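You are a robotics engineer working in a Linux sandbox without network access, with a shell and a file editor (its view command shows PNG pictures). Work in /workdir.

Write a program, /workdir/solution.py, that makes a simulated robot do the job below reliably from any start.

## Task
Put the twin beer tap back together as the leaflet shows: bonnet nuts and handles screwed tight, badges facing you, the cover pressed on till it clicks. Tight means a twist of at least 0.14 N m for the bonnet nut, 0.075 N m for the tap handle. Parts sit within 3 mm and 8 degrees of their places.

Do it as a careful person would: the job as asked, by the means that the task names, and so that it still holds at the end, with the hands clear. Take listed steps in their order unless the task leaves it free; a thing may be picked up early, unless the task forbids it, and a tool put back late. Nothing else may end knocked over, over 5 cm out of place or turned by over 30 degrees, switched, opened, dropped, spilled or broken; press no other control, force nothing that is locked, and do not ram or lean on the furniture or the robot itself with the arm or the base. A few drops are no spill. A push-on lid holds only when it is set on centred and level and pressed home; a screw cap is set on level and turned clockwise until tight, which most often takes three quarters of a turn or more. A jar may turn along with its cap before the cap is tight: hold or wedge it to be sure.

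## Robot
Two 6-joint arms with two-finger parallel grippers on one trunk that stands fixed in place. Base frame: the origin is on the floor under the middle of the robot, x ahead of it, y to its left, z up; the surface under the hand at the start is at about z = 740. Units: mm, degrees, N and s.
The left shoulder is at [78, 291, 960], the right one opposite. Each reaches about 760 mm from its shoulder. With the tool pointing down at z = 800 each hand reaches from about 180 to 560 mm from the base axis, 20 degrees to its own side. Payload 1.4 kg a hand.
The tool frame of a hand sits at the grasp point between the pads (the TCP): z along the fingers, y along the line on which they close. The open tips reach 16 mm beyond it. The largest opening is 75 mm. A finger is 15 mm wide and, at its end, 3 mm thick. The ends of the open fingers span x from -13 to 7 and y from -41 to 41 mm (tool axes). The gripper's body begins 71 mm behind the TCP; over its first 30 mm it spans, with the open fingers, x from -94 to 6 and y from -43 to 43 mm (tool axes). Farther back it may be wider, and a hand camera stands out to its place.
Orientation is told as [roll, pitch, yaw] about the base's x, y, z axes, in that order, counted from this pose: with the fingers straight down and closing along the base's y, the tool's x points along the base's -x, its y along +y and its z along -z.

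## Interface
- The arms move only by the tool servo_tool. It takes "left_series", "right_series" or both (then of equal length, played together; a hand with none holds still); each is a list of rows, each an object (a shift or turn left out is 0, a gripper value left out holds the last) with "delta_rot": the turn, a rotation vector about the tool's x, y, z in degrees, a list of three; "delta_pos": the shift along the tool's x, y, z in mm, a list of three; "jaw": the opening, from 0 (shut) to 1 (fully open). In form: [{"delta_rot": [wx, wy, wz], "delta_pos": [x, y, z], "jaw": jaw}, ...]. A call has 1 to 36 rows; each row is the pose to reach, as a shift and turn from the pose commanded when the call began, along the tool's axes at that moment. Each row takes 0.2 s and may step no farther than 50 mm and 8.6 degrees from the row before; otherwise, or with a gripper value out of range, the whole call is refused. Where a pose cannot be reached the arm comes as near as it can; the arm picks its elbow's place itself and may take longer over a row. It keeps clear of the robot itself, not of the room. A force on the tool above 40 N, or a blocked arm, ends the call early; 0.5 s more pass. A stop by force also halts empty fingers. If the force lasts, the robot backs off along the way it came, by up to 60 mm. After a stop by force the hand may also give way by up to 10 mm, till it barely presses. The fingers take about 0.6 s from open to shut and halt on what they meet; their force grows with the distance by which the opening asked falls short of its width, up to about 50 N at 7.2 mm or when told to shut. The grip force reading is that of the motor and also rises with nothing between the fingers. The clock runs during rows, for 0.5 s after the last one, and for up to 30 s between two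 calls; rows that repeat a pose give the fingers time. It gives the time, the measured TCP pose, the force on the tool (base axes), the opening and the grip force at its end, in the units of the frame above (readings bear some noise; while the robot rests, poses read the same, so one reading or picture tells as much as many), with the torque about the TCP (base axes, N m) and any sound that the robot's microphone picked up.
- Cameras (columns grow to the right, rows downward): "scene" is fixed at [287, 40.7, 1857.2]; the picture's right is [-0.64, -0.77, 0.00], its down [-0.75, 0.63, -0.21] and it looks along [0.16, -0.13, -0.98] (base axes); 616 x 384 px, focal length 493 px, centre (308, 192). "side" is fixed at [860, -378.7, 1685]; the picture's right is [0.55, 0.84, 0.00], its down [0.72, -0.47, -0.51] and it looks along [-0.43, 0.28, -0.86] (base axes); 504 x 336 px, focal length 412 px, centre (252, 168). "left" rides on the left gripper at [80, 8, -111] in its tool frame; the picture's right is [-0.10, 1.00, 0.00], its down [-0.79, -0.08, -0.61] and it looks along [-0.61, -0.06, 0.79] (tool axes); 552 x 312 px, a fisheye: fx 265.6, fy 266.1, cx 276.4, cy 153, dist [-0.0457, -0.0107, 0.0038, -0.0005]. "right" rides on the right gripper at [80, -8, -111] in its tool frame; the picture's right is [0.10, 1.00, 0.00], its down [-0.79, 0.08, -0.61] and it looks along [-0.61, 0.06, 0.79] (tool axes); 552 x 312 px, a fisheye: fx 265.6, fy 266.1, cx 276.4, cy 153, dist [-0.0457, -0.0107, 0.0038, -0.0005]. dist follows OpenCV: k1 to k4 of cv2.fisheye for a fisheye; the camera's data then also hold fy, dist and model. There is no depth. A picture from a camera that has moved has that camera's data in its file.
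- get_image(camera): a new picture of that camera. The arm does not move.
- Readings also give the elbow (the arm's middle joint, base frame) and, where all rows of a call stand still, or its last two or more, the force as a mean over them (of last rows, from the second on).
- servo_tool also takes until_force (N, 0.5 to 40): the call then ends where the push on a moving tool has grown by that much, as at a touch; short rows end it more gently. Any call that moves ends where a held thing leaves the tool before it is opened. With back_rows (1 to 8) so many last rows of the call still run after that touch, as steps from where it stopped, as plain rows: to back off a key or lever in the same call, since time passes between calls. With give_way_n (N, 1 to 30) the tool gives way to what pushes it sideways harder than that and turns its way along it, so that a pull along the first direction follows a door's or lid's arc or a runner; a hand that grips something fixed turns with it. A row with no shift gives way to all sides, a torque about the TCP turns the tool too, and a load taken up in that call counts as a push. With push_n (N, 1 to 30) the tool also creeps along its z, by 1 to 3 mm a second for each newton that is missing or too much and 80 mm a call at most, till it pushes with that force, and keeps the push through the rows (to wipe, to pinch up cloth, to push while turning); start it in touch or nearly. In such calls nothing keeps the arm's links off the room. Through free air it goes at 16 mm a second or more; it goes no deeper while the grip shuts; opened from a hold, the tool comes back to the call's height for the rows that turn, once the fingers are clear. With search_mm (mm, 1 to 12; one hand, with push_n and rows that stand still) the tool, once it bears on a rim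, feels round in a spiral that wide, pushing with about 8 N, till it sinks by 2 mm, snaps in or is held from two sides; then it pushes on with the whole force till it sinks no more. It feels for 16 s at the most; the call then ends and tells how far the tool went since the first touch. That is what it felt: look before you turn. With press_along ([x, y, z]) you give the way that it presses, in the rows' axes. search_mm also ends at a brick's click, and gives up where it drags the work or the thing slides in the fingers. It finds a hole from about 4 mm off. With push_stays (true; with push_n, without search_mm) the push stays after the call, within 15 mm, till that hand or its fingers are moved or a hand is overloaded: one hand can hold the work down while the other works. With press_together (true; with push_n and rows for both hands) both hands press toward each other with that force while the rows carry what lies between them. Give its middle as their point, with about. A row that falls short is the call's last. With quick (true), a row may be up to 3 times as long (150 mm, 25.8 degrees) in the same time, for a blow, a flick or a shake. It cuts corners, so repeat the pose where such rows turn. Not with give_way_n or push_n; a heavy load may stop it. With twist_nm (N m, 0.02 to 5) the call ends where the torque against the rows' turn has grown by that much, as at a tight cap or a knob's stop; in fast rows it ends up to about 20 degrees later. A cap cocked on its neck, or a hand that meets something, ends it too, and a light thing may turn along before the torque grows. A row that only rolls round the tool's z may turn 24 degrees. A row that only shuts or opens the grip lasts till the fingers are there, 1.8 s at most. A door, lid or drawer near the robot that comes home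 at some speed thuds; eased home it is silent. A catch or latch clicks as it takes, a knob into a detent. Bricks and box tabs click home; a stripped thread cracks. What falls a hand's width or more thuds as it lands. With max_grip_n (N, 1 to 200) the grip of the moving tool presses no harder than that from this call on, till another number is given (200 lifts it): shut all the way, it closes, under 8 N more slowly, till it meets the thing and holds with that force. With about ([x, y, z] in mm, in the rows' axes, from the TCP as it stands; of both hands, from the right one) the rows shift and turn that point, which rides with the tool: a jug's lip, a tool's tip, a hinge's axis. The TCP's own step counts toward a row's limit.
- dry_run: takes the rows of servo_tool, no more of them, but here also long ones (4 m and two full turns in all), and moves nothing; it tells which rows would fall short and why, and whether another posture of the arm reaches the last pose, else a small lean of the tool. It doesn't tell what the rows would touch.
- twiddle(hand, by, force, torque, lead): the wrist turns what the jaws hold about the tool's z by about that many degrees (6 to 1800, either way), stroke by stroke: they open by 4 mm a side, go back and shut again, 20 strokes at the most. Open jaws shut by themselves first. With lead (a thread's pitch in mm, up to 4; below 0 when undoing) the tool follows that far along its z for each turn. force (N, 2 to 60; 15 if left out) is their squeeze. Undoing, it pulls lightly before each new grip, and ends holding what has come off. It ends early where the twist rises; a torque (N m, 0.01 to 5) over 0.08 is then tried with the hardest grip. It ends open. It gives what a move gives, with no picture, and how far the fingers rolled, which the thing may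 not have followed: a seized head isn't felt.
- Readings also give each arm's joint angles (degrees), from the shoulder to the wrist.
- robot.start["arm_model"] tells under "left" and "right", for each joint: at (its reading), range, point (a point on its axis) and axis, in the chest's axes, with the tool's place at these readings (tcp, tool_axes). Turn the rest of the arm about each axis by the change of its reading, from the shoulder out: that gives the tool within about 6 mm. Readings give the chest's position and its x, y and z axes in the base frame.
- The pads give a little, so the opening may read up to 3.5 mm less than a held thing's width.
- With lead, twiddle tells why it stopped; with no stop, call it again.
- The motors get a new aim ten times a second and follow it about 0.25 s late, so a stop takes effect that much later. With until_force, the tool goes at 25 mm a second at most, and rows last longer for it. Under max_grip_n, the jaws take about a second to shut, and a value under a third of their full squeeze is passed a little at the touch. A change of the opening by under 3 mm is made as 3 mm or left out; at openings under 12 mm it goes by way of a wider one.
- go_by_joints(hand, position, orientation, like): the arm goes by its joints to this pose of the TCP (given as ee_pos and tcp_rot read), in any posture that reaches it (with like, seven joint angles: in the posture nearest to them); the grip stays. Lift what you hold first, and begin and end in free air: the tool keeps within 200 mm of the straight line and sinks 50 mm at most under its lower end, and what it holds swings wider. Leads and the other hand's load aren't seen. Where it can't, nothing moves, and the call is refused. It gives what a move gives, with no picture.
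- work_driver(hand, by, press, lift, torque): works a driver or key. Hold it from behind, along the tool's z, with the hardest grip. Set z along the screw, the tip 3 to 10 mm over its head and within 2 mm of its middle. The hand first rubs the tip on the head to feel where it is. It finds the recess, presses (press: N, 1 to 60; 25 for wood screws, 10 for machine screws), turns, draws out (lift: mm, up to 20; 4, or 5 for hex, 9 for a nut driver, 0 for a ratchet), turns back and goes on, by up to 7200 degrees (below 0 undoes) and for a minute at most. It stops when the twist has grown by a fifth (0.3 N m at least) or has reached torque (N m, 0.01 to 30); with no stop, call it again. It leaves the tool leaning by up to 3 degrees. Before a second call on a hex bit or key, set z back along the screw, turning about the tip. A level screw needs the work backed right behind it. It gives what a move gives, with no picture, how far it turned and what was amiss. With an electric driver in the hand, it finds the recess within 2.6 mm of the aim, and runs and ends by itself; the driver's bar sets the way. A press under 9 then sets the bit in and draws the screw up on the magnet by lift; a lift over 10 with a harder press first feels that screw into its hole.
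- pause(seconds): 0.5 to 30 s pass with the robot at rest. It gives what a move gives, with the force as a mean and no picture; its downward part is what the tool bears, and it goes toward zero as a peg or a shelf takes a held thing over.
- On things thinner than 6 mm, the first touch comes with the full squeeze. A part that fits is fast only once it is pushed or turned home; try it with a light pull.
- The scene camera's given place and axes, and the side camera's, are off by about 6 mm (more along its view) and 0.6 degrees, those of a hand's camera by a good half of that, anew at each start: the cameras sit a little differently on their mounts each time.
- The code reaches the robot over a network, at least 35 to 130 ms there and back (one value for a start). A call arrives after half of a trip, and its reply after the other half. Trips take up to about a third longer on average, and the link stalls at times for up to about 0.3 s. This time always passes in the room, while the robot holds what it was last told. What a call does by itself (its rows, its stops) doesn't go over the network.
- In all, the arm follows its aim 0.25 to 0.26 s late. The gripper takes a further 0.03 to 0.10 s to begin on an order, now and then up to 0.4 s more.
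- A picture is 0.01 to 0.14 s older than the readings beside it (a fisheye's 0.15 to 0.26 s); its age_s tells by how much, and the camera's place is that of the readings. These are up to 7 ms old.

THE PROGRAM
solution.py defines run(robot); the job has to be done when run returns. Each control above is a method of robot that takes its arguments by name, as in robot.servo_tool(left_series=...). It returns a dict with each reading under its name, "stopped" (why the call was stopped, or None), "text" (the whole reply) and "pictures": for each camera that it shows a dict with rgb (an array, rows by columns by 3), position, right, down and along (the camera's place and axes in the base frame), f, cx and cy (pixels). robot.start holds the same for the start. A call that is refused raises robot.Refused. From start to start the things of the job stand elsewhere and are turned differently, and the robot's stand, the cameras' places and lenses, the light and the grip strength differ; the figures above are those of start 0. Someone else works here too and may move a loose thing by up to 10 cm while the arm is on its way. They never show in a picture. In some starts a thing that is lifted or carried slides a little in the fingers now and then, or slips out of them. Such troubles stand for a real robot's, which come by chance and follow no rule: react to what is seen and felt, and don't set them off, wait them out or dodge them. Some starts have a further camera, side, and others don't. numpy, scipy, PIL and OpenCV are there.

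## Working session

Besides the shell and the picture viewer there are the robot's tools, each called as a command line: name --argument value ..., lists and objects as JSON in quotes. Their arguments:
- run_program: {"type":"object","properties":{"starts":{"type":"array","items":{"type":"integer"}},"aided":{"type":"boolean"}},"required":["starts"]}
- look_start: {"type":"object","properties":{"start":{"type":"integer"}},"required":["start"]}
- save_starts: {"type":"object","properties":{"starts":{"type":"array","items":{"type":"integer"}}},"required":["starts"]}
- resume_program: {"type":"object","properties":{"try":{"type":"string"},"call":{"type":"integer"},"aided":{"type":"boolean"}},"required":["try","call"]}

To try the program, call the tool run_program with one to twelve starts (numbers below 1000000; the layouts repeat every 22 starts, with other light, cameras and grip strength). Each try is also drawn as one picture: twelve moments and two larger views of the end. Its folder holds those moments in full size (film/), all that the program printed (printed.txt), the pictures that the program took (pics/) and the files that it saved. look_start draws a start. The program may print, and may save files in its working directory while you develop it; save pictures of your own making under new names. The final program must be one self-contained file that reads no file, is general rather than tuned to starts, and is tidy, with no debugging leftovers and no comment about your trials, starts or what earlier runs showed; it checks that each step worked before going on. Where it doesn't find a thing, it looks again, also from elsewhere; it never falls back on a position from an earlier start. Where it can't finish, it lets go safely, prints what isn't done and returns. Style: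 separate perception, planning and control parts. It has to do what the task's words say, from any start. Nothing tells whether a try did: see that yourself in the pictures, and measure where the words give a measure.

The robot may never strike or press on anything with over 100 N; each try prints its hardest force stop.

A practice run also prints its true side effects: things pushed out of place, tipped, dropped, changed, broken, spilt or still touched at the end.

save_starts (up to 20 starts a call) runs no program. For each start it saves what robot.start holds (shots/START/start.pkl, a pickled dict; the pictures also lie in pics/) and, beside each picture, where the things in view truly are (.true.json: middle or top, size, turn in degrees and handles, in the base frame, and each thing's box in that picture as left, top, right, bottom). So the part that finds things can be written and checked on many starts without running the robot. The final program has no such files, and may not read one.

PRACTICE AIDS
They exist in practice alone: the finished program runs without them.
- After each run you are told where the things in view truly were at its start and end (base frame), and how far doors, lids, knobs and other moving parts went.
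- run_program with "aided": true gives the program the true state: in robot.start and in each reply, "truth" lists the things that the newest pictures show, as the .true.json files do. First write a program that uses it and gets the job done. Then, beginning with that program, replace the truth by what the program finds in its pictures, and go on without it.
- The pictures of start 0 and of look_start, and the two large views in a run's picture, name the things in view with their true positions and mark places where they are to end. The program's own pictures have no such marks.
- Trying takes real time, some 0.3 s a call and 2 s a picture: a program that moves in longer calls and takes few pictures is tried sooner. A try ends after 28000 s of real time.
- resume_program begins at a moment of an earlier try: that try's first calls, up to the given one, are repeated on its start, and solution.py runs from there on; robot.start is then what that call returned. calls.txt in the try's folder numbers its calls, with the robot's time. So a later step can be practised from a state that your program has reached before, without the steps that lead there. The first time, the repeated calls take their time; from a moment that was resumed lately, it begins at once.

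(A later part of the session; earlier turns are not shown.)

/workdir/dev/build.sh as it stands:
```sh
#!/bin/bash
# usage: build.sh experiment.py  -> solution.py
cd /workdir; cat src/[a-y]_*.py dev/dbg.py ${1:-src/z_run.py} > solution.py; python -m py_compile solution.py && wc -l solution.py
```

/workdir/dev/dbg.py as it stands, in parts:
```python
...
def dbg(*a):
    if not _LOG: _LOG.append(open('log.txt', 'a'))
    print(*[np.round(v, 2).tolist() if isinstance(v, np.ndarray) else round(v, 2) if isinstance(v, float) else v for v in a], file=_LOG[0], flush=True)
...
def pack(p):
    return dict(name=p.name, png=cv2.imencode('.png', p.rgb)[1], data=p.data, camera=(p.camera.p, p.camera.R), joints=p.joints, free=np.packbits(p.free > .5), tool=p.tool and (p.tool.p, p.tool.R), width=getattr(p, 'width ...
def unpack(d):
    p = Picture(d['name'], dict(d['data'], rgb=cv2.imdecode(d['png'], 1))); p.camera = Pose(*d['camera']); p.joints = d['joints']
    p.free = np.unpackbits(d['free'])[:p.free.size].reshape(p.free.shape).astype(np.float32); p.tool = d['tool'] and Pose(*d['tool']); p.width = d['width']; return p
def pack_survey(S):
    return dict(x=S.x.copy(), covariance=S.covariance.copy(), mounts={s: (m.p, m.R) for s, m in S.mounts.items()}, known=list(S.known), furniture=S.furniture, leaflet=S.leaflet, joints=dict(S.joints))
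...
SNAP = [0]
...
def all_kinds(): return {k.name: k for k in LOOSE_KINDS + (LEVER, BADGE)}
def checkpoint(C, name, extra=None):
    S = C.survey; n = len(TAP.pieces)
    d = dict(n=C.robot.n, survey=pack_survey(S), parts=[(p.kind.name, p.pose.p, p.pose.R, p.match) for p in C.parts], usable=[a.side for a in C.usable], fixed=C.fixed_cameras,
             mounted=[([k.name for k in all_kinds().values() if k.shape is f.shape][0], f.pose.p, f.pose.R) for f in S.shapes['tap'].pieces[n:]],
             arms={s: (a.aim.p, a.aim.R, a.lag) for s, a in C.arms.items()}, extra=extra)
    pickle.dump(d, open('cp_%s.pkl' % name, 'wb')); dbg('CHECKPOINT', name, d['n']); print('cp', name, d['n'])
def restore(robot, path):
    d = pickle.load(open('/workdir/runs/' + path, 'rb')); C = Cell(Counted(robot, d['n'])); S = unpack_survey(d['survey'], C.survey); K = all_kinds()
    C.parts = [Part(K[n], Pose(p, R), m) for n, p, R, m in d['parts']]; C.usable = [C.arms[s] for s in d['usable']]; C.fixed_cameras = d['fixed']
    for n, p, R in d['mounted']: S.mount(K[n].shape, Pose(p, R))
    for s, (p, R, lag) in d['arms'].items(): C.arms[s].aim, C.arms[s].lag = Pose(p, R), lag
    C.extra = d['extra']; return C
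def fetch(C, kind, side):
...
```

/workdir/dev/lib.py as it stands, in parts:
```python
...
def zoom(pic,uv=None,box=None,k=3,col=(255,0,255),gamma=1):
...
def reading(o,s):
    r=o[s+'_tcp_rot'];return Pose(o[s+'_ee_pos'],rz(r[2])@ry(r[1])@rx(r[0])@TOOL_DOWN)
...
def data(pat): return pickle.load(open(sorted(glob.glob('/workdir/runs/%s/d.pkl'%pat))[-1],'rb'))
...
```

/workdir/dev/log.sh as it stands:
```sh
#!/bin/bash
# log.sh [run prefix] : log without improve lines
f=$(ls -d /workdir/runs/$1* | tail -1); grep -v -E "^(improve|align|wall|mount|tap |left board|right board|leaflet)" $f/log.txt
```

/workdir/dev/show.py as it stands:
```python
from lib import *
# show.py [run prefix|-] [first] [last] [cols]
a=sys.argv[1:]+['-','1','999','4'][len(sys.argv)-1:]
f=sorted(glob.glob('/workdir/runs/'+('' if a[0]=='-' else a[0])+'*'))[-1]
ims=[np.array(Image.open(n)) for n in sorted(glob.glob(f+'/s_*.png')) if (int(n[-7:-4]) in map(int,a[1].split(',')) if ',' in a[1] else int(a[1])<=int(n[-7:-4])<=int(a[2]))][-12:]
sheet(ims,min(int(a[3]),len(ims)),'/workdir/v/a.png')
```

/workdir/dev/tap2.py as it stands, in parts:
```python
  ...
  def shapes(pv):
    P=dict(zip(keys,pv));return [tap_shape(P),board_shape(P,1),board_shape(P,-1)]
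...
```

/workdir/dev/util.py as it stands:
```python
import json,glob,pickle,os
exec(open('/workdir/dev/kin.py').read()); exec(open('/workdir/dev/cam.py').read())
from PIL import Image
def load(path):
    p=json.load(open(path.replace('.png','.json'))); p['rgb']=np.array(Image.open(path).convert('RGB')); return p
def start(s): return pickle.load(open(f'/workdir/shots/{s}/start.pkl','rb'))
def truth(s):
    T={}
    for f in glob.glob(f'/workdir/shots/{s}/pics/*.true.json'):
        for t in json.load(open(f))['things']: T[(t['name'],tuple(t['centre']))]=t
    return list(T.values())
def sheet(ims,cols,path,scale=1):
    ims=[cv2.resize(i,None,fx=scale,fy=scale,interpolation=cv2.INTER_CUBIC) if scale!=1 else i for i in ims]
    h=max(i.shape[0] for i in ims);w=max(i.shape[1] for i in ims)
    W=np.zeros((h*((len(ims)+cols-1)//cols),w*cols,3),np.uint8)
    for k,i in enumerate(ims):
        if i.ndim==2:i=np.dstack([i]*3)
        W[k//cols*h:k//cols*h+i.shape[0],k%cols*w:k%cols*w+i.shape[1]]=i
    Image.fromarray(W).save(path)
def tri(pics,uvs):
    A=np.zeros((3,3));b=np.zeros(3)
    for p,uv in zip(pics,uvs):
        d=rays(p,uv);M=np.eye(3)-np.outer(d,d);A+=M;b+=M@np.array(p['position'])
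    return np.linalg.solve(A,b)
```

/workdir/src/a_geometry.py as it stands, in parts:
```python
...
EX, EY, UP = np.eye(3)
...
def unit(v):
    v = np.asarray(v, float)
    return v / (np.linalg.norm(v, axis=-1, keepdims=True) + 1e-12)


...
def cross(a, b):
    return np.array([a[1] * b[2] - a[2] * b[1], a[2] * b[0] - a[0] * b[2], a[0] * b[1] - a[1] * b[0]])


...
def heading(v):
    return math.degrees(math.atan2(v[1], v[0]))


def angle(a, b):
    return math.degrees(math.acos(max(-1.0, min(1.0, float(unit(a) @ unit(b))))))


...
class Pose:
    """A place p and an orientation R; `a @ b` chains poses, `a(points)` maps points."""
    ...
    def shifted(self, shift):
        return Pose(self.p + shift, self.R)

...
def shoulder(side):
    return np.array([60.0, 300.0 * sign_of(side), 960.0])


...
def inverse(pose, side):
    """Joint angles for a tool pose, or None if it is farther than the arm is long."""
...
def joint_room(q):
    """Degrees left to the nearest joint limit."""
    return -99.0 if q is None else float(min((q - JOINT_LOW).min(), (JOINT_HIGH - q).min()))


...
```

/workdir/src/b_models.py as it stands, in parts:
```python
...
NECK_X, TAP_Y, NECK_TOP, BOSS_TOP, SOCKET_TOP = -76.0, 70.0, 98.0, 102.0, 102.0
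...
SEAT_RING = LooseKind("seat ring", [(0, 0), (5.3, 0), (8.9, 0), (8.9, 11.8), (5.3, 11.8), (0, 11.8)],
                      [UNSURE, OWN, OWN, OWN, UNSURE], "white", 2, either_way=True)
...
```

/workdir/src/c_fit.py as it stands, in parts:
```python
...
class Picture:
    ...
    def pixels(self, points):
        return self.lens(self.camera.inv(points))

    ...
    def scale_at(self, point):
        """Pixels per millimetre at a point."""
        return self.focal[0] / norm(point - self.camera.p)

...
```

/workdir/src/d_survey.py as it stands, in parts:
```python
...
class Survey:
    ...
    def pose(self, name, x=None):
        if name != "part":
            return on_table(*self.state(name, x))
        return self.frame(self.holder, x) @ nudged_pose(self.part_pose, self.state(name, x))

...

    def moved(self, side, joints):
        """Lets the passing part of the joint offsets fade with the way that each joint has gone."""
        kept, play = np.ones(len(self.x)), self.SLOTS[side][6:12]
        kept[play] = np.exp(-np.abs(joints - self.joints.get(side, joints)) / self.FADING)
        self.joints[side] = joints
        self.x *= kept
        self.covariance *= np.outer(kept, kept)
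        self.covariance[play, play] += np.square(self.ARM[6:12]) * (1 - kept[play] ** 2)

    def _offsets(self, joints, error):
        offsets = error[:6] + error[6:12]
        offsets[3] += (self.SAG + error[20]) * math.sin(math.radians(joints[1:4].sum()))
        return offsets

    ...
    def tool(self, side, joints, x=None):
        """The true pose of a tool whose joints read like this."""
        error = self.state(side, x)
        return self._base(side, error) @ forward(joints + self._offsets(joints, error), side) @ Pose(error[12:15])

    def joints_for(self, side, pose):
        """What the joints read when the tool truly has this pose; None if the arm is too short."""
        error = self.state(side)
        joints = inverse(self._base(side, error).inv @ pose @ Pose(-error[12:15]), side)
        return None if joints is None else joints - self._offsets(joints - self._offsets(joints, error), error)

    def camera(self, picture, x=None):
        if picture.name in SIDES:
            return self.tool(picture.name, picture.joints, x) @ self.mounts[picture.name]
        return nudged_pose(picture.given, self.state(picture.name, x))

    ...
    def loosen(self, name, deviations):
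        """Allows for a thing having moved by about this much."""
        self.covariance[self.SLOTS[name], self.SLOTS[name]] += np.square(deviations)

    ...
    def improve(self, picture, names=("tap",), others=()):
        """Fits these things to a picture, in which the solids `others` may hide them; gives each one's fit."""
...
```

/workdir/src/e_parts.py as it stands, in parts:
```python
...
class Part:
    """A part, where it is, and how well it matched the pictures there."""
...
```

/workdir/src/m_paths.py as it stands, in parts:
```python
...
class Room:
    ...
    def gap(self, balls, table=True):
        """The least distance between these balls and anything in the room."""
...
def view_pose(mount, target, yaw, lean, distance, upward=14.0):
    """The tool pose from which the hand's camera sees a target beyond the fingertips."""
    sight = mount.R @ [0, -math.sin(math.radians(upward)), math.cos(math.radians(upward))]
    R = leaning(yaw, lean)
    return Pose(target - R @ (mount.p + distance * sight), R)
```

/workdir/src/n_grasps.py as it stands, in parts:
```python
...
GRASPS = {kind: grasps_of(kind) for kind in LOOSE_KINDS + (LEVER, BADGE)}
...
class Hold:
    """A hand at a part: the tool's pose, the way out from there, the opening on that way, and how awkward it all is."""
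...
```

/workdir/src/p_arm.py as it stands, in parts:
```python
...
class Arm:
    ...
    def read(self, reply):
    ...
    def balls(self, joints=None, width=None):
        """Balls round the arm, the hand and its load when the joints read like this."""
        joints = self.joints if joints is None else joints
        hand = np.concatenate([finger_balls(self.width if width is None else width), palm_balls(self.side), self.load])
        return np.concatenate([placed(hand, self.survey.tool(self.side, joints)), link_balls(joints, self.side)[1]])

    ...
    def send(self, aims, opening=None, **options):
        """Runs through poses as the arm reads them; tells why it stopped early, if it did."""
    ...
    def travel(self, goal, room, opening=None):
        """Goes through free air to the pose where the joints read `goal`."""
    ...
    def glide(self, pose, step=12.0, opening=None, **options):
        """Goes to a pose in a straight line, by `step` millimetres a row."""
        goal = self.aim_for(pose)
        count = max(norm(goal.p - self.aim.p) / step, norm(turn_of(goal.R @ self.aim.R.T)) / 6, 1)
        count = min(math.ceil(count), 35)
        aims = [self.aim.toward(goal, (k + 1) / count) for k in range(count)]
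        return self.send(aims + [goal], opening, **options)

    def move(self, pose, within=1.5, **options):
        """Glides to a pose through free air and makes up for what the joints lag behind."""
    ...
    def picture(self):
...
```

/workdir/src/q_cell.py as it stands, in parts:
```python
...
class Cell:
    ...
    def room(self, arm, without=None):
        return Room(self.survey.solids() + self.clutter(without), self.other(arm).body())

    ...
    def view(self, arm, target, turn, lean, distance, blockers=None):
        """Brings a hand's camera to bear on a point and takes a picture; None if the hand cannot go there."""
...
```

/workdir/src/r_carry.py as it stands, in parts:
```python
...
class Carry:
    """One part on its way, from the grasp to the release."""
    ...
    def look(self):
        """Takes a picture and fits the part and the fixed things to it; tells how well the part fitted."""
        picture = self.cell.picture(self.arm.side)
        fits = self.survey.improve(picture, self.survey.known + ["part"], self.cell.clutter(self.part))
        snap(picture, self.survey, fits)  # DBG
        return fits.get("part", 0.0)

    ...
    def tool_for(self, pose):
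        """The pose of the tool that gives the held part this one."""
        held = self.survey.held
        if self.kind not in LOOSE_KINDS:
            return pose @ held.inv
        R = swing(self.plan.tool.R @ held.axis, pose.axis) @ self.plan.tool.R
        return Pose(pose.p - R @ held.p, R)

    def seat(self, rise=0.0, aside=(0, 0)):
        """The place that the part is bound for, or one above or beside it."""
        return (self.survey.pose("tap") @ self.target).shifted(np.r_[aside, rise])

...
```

```bash
cd /workdir && cat >> dev/dbg.py <<'E'
def pack_carry(K):
    S = K.survey; h = K.plan
    return dict(kind=K.kind.name, side=K.arm.side, gi=GRASPS[K.kind].index(h.grasp), tool=(h.tool.p, h.tool.R), way=h.way, opening=h.opening, target=(K.target.p, K.target.R), part=(S.part_pose.p, S.part_pose.R), holder=S.holder, load=K.arm.load)
def unpack_carry(C):
    d = C.extra; S = C.survey; k = all_kinds()[d['kind']]; h = Hold(d['side'], GRASPS[k][d['gi']], Pose(*d['tool']), d['way'], d['opening'], 0)
    K = Carry(C, Part(k, Pose()), h); K.plan, K.target = h, Pose(*d['target']); S.part_pose, S.holder, S.shapes['part'] = Pose(*d['part']), d['holder'], k.shape; K.arm.load = d['load']; return K
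E
cat > dev/x3.py <<'E'
def run(robot):
    C=restore(robot,'023_start3/cp_b.pkl');S=C.survey
    K=fetch(C,SEAT_RING,'left');a=K.arm;checkpoint(C,'c',pack_carry(K))
    g=a.aim;D={};dbg('joints',a.joints)
    def go(name,aims):
        a.send(aims);D.setdefault(name,[]).append(np.r_[a.aim.p-g.p,a.reading.p-a.aim.p,a.joints-inverse(a.aim,a.side),a.force])
    up=lambda z:g.shifted(UP*z)
    for i in range(4):
        go('mid',[up(20)]*3+[up(20*(1-(k+1)/6)) for k in range(6)])
        for n in(1,1,4,12):go('mid',[g]*n)
    pickle.dump(D,open('d.pkl','wb'))
E
dev/build.sh dev/x3.py
```

```text
1951 solution.py
```

resume_program --try "023_start3" --call 95

```text
start 3: the program ran to its end; ended at 186 s after 38 calls; force stops 0; side effects: tap seat0 is still touched; picture: runs/025_start3/film.png
truly, at the start (base frame, mm): seat ring middle [608.0, 162.0, 746.0], turned 105.0 degrees; ball lever middle [498.0, 267.0, 788.0], turned -91.0 degrees; friction ring middle [347.0, 169.0, 744.0], turned 82.0 degrees; beer badge middle [496.0, 192.0, 783.0], turned -91.0 degrees; seat ring middle [327.0, 22.0, 746.0], turned 138.0 degrees; ball lever middle [417.0, -335.0, 788.0], turned -115.0 degrees; friction ring middle [586.0, -77.0, 744.0], turned 100.0 degrees; water badge middle [450.0, -267.0, 783.0], turned -115.0 degrees; bonnet nut middle [365.0, 105.0, 757.0], turned 31.0 degrees; tap handle middle [303.0, 207.0, 751.0], turned -25.0 degrees; bonnet nut middle [407.0, -107.0, 757.0], turned -2.0 degrees; tap handle middle [301.0, -265.0, 756.0], turned -140.0 degrees; manifold cover middle [262.0, -84.0, 747.0], turned -165.0 degrees; parts board middle [458.0, 267.0, 759.0], turned -91.0 degrees; parts board middle [381.0, -317.0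, 759.0], turned -115.0 degrees
truly, at the end (base frame, mm): seat ring middle [458.0, 61.0, 861.0], turned 65.0 degrees; ball lever middle [498.0, 267.0, 788.0], turned -91.0 degrees; friction ring middle [347.0, 169.0, 744.0], turned 82.0 degrees; beer badge middle [496.0, 192.0, 783.0], turned -91.0 degrees; seat ring middle [327.0, 22.0, 746.0], turned 138.0 degrees; ball lever middle [417.0, -335.0, 788.0], turned -115.0 degrees; friction ring middle [586.0, -77.0, 744.0], turned 100.0 degrees; water badge middle [450.0, -267.0, 783.0], turned -115.0 degrees; bonnet nut middle [365.0, 105.0, 757.0], turned 31.0 degrees; tap handle middle [303.0, 207.0, 751.0], turned -25.0 degrees; bonnet nut middle [407.0, -107.0, 757.0], turned -2.0 degrees; tap handle middle [301.0, -265.0, 756.0], turned -140.0 degrees; manifold cover middle [532.0, -10.0, 844.0], turned -117.0 degrees; parts board middle [458.0, 267.0, 759.0], turned -91.0 degrees; parts board middle [381.0, -317.0, 759.0], turned -115.0 degrees; leaflet middle [797.0, -82.0, 873.0], turned -88.0 degrees
cp c 113
```

```bash
cd /workdir/dev && ./log.sh | grep -v send | cut -c1-200; python -c "
from lib import *
D=data('025*')
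for k,v in D.items():
    print(k)
    for r in v:print('%3.0f'%r[2],r[3:6].round(1),r[6:12],r[12:].round(0))
" | tr -s ' '; python show.py
```

```text
measure seat ring [(1, 174, 0.93, 0.85), (4, 171, 0.93, 0.85), (89, -76, 0.71, 0.56)]
inspect seat ring [605.2, 164.71, 745.87] 0.93 0.89
plan 1.06 left 20.9 20.0 31.8 [0.0, 0.0, 45.0]
snap 1 {'tap': 0.6239584179893483, 'left board': 0.7895235625910846, 'part': 0.8439661907154655}
snap 2 {'tap': 0.5799849971665314, 'left board': 0.8044713398150308, 'part': 0.8025974486004896}
gripped 16.7 17.8
snap 3 {'tap': 0.5424948687677539, 'left board': 0.7513801231630931, 'part': 0.6194555880338132}
snap 4 {'tap': 0.6078581334932719, 'left board': 0.6924592956811706, 'right board': 0.5996369894416684, 'part': 0.6080079029287127}
CHECKPOINT c 113
joints [30.26, 34.0, 84.0, 40.02, 88.11, 2.01]
mid
 0 [ 0.4 0.5 -1. ] [-0.12 -0.06 0.36 -0.46 -0.14 -0.09] [ 0. -1. 1.]
 0 [ 0.3 0.6 -1.1] [-0.13 -0.08 0.42 -0.49 -0.14 -0.1 ] [-0. 0. 2.]
 0 [ 0.3 0.6 -1.1] [-0.13 -0.08 0.42 -0.49 -0.14 -0.1 ] [-0. 0. 2.]
 0 [ 0.3 0.6 -1.2] [-0.13 -0.08 0.44 -0.51 -0.14 -0.1 ] [-0. 1. 0.]
 0 [ 0.2 0.6 -1.4] [-0.12 0. 0.34 -0.39 -0.14 -0.09] [-1. 0. 1.]
 0 [ 0.2 0. -0.4] [-0.06 -0.07 0.24 -0.32 -0.15 -0.12] [-1. 0. 1.]
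 0 [ 0.1 0. -0.4] [-0.05 -0.09 0.27 -0.33 -0.15 -0.12] [-1. 0. 1.]
 0 [ 0.1 0.1 -0.5] [-0.06 -0.1 0.3 -0.36 -0.15 -0.13] [-1. 1. 1.]
 0 [ 0.1 0.1 -0.6] [-0.06 -0.09 0.32 -0.38 -0.15 -0.13] [-0. 1. 2.]
 0 [ 0. 0.1 -0.7] [-0.06 -0.02 0.2 -0.24 -0.15 -0.12] [-1. 1. 1.]
 0 [ 0.3 1.3 -0.6] [-0.2 -0.19 0.48 -0.44 -0.17 -0.17] [-0. 0. 1.]
 0 [ 0.3 1.3 -0.7] [-0.2 -0.18 0.49 -0.46 -0.17 -0.17] [-1. 0. 2.]
 0 [ 0.3 1.3 -0.8] [-0.2 -0.18 0.5 -0.48 -0.17 -0.17] [-1. 1. 2.]
 0 [ 0.2 1.3 -0.9] [-0.2 -0.19 0.55 -0.51 -0.17 -0.16] [-1. -0. 1.]
 0 [ 0.1 1.4 -1.1] [-0.2 -0.12 0.47 -0.39 -0.17 -0.17] [-2. -0. 1.]
 0 [ 1. 1. -1.] [-0.22 0. 0.26 -0.42 -0.17 -0.18] [0. 0. 2.]
 0 [ 1. 1. -1.] [-0.22 0. 0.26 -0.42 -0.17 -0.18] [-0. -0. 2.]
 0 [ 1. 1.1 -1.1] [-0.23 -0. 0.3 -0.44 -0.18 -0.19] [-1. 0. 1.]
 0 [ 0.9 1.1 -1.2] [-0.22 -0.02 0.34 -0.47 -0.18 -0.18] [-0. 2. 1.]
 0 [ 0.8 1.1 -1.4] [-0.22 0.06 0.24 -0.35 -0.18 -0.18] [-0. 0. 1.]
```

View /workdir/v/a.png

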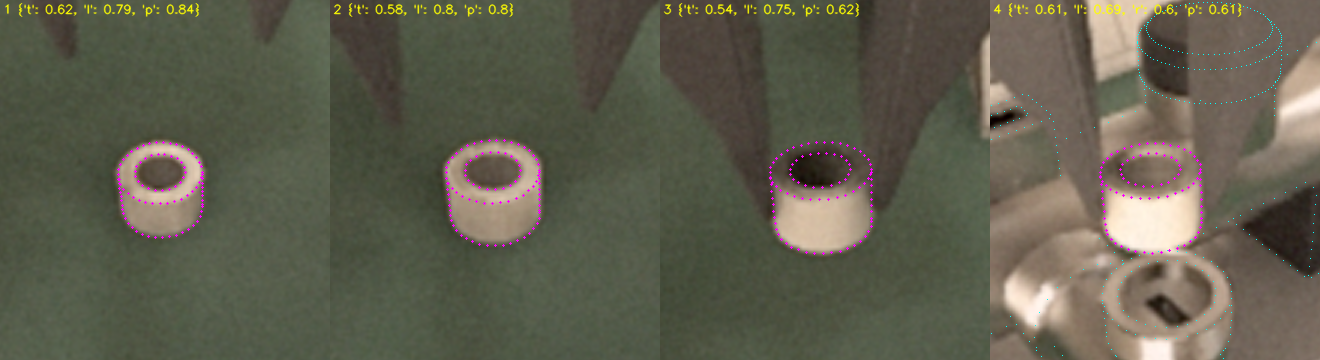

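```bash
cd /workdir && python - <<'E'
p='src/d_survey.py';s=open(p).read()
a=s.index('    def moved(');b=s.index('    def _offsets')
s=s[:a]+'''    def _fade(self, side, shares, deviations):
        kept, play = np.ones(len(self.x)), self.SLOTS[side][6:12]
        kept[play] = shares
        self.x *= kept
        self.covariance *= np.outer(kept, kept)
        self.covariance[play, play] += np.square(deviations) * (1 - kept[play] ** 2)

    def moved(self, side, joints):
        """Lets the passing part of the joint offsets fade with the way that each joint has gone."""
        self._fade(side, np.exp(-np.abs(joints - self.joints.get(side, joints)) / self.FADING), self.ARM[6:12])
        self.joints[side] = joints

    def strained(self, side, scale):
        """Allows for the arm's having bent under a load, or having sprung back if the scale is 1."""
        self._fade(side, 0.0, scale * np.array(self.ARM[6:12]))

'''+s[b:]
open(p,'w').write(s)
E
cat > dev/x3.py <<'E'
def run(robot):
    C=restore(robot,'025_start3/cp_c.pkl');S=C.survey;K=unpack_carry(C);a=K.arm
    f=unit(a.pose.axis*[1,1,0]);l=cross(UP,f);B=np.array([f,l,UP])
    for u,v in((0,0),(0,0),(0,0),(-1.5,0),(1.5,0),(0,1.5),(0,-1.5),(-3,0),(3,0),(0,3)):
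        aside=(u*f+v*l)[:2]
        a.move(K.tool_for(K.seat(10,aside)),1.0);S.strained(a.side,1);K.look();a.move(K.tool_for(K.seat(8,aside)),.7);o0=B@K.offset
        a.glide(K.tool_for(K.seat(-1,aside)),step=2);o1=B@K.offset;F=B@a.force
        S.strained(a.side,3);S.loosen('part',[.5,.1,.5,.3,2,.3]);K.look();dbg('T',(u,v),o0.round(1),o1.round(1),(B@K.offset).round(1),F.round(0),round(angle(K.pose.axis,UP)),SNAP[0])
E
dev/build.sh dev/x3.py
```

```text
1955 solution.py
```

resume_program --try "025_start3" --call 113

```text
start 3: the program ran to its end; ended at 231 s after 80 calls; force stops 0; side effects: tap seat0 is still touched; picture: runs/026_start3/film.png
truly, at the start (base frame, mm): seat ring middle [608.0, 162.0, 746.0], turned 105.0 degrees; ball lever middle [498.0, 267.0, 788.0], turned -91.0 degrees; friction ring middle [347.0, 169.0, 744.0], turned 82.0 degrees; beer badge middle [496.0, 192.0, 783.0], turned -91.0 degrees; seat ring middle [327.0, 22.0, 746.0], turned 138.0 degrees; ball lever middle [417.0, -335.0, 788.0], turned -115.0 degrees; friction ring middle [586.0, -77.0, 744.0], turned 100.0 degrees; water badge middle [450.0, -267.0, 783.0], turned -115.0 degrees; bonnet nut middle [365.0, 105.0, 757.0], turned 31.0 degrees; tap handle middle [303.0, 207.0, 751.0], turned -25.0 degrees; bonnet nut middle [407.0, -107.0, 757.0], turned -2.0 degrees; tap handle middle [301.0, -265.0, 756.0], turned -140.0 degrees; manifold cover middle [262.0, -84.0, 747.0], turned -165.0 degrees; parts board middle [458.0, 267.0, 759.0], turned -91.0 degrees; parts board middle [381.0, -317.0, 759.0], turned -115.0 degrees
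truly, at the end (base frame, mm): seat ring middle [456.0, 65.0, 845.0], turned 65.0 degrees; ball lever middle [498.0, 267.0, 788.0], turned -91.0 degrees; friction ring middle [347.0, 169.0, 744.0], turned 82.0 degrees; beer badge middle [496.0, 192.0, 783.0], turned -91.0 degrees; seat ring middle [327.0, 22.0, 746.0], turned 138.0 degrees; ball lever middle [417.0, -335.0, 788.0], turned -115.0 degrees; friction ring middle [586.0, -77.0, 744.0], turned 100.0 degrees; water badge middle [450.0, -267.0, 783.0], turned -115.0 degrees; bonnet nut middle [365.0, 105.0, 757.0], turned 31.0 degrees; tap handle middle [303.0, 207.0, 751.0], turned -25.0 degrees; bonnet nut middle [407.0, -107.0, 757.0], turned -2.0 degrees; tap handle middle [301.0, -265.0, 756.0], turned -140.0 degrees; manifold cover middle [532.0, -10.0, 844.0], turned -117.0 degrees; parts board middle [458.0, 267.0, 759.0], turned -91.0 degrees; parts board middle [381.0, -317.0, 759.0], turned -115.0 degrees; leaflet middle [797.0, -82.0, 873.0], turned -88.0 degrees
```

```bash
cd /workdir/dev && ./log.sh | grep ^T | cut -c1-200; python show.py - 2,4,6,8,10,16,18,20 0 4
```

```text
T (0, 0) [-0.6, -0.9, 7.1] [-0.5, 0.1, 2.5] [0.1, 0.1, 2.6] [0.0, -0.0, 5.0] 0 2
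T (0, 0) [-0.3, 0.0, 8.6] [-0.3, -0.0, 2.3] [0.7, -0.2, 2.6] [3.0, -1.0, 4.0] 1 4
T (0, 0) [0.3, -0.0, 8.1] [-0.6, -0.1, 1.1] [0.1, 0.9, 1.7] [-7.0, 0.0, 6.0] 0 6
T (-1.5, 0) [-0.3, 0.4, 10.0] [-2.9, 0.6, 1.4] [-2.1, -0.1, 1.9] [2.0, -0.0, 5.0] 0 8
T (1.5, 0) [-0.1, 0.7, 5.4] [3.3, -0.5, 1.2] [3.8, 0.6, 1.2] [0.0, 0.0, 1.0] 0 10
T (0, 1.5) [1.4, 2.5, 9.3] [-0.9, 1.6, 1.2] [0.0, 1.7, 1.5] [3.0, -1.0, 6.0] 1 12
T (0, -1.5) [0.4, -1.3, 7.7] [-0.1, -1.4, 2.2] [0.7, -0.5, 2.2] [-3.0, 0.0, 1.0] 0 14
T (-3, 0) [-2.7, 0.3, 8.4] [-2.0, -0.3, 1.0] [-1.3, -0.0, 1.7] [-1.0, -0.0, 2.0] 2 16
T (3, 0) [2.7, 0.5, 7.8] [3.4, -1.2, 2.3] [4.0, -0.5, 2.3] [0.0, -1.0, 1.0] 0 18
T (0, 3) [0.3, 3.2, 8.0] [-0.3, 4.0, 2.3] [0.1, 4.2, 2.3] [-3.0, -1.0, 2.0] 1 20
```

View /workdir/v/a.png

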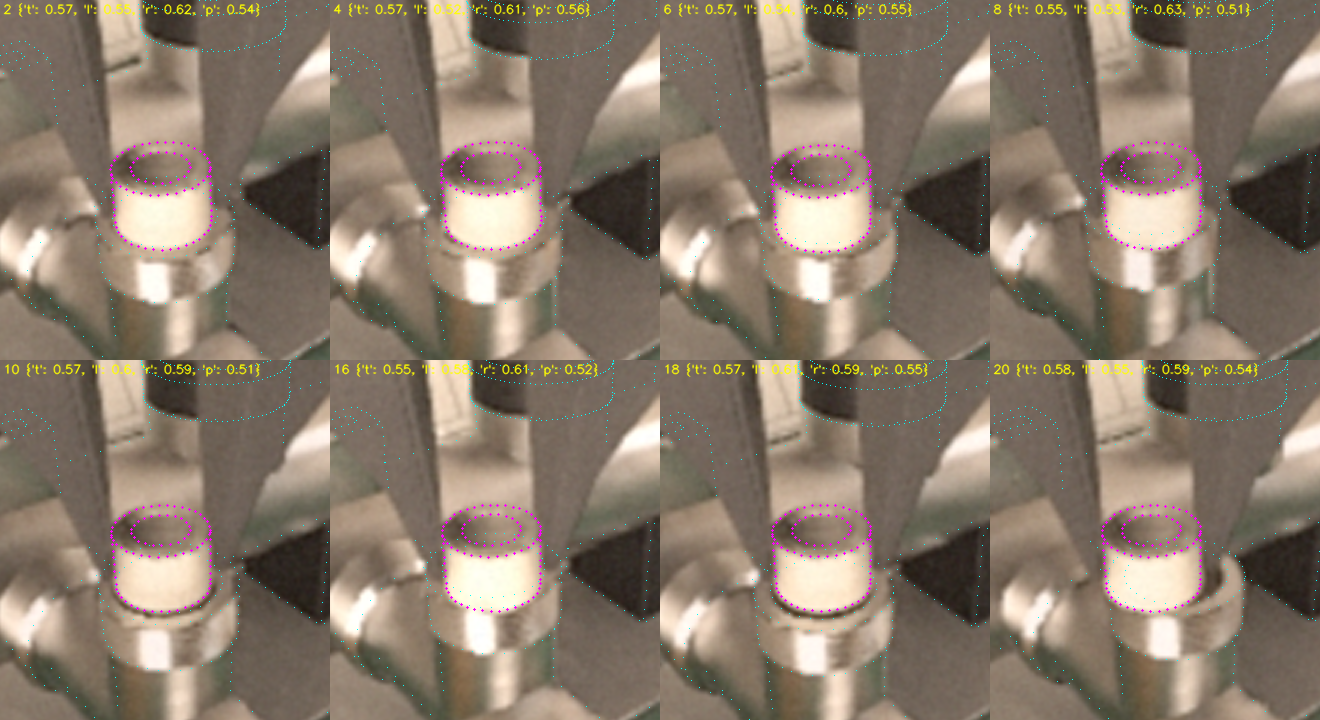

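```bash
cd /workdir && cat > dev/x3.py <<'E'
def run(robot):
    C=restore(robot,'023_start3/cp_b.pkl');S=C.survey;a=C.arms['left'];tap=S.pose('tap');D=[]
    n=tap((NECK_X,70,98));yaw=heading(n-shoulder('left'));m=S.mounts['left']
    for tgt,y,lean,dist,up in((n,0,0,120,-12),(n,0,-10,110,-18),(n,-25,10,110,-5),(n,0,30,110,-5),(n,0,55,110,0),(tap((0,0,98)),0,52,120,0),(tap((0,70,102)),0,10,120,-5)):
        v=view_pose(m,tgt,heading(tgt-shoulder('left'))+y,lean,dist,up);q=S.joints_for('left',v)
        if joint_room(q)<3:dbg('T reach',lean);continue
        g=C.room(a).gap(a.balls(q,75));dbg('T',lean,g)
        if g<5:continue
        try:a.travel(q,C.room(a),75)
        except NoWay:continue
        p=C.picture('left');S.improve(p,S.known);D.append((tgt,pack(p)))
    L=S.leaflet.mean(0)
    for dy in(-100,100):
      for d in(170,220,280,340):
        p=C.view(a,L+[0,dy,30],0,40,d)
        if p:D.append((None,pack(p)));break
    pickle.dump((D,pack_survey(S)),open('d.pkl','wb'))
E
dev/build.sh dev/x3.py
```

```text
1964 solution.py
```

resume_program --try "023_start3" --call 95

```text
start 3: the program ran to its end; ended at 132 s after 2 calls; force stops 0; side effects: none; picture: runs/027_start3/film.png
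truly, at the start (base frame, mm): seat ring middle [608.0, 162.0, 746.0], turned 105.0 degrees; ball lever middle [498.0, 267.0, 788.0], turned -91.0 degrees; friction ring middle [347.0, 169.0, 744.0], turned 82.0 degrees; beer badge middle [496.0, 192.0, 783.0], turned -91.0 degrees; seat ring middle [327.0, 22.0, 746.0], turned 138.0 degrees; ball lever middle [417.0, -335.0, 788.0], turned -115.0 degrees; friction ring middle [586.0, -77.0, 744.0], turned 100.0 degrees; water badge middle [450.0, -267.0, 783.0], turned -115.0 degrees; bonnet nut middle [365.0, 105.0, 757.0], turned 31.0 degrees; tap handle middle [303.0, 207.0, 751.0], turned -25.0 degrees; bonnet nut middle [407.0, -107.0, 757.0], turned -2.0 degrees; tap handle middle [301.0, -265.0, 756.0], turned -140.0 degrees; manifold cover middle [262.0, -84.0, 747.0], turned -165.0 degrees; parts board middle [458.0, 267.0, 759.0], turned -91.0 degrees; parts board middle [381.0, -317.0, 759.0], turned -115.0 degrees
truly, at the end (base frame, mm): seat ring middle [608.0, 162.0, 746.0], turned 105.0 degrees; ball lever middle [498.0, 267.0, 788.0], turned -91.0 degrees; friction ring middle [347.0, 169.0, 744.0], turned 82.0 degrees; beer badge middle [496.0, 192.0, 783.0], turned -91.0 degrees; seat ring middle [327.0, 22.0, 746.0], turned 138.0 degrees; ball lever middle [417.0, -335.0, 788.0], turned -115.0 degrees; friction ring middle [586.0, -77.0, 744.0], turned 100.0 degrees; water badge middle [450.0, -267.0, 783.0], turned -115.0 degrees; bonnet nut middle [365.0, 105.0, 757.0], turned 31.0 degrees; tap handle middle [303.0, 207.0, 751.0], turned -25.0 degrees; bonnet nut middle [407.0, -107.0, 757.0], turned -2.0 degrees; tap handle middle [301.0, -265.0, 756.0], turned -140.0 degrees; manifold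 cover middle [532.0, -10.0, 844.0], turned -117.0 degrees; parts board middle [458.0, 267.0, 759.0], turned -91.0 degrees; parts board middle [381.0, -317.0, 759.0], turned -115.0 degrees; leaflet middle [797.0, -82.0, 873.0], turned -88.0 degrees
```

```bash
cd /workdir/dev && ./log.sh | grep ^T | cut -c1-200; python -c "
from lib import *
D,S=data('027*');ims=[];L=[]
for t,p in D:
    p=unpack(p)
    if t is None:L.append(zoom(p,None,(100,0,452,312),2)[::-1,::-1]);continue
    uv=p.pixels(t);ims.append(zoom(p,None,(uv[0]-50,uv[1]-55,uv[0]+50,uv[1]+45),4,gamma=.8)[::-1,::-1]);print(p.scale_at(t)*4,90-angle(p.camera.p-t,UP))
sheet(ims,3,'../v/a.png');sheet(L,2,'../v/b.png')
"
```

```text
T 0 3.42
T reach -10
T 10 -8.94
T 30 3.57
T 55 9.38
T 52 -3.96
T reach 10
9.609659396530072 -1.583780977947825Traceback (most recent call last):
  File "<string>", line 8, in <module>
    sheet(ims,3,'../v/a.png');sheet(L,2,'../v/b.png')
                              ~~~~~^^^^^^^^^^^^^^^^^^
  File "<string>", line 11, in sheet
ValueError: max() iterable argument is empty
```

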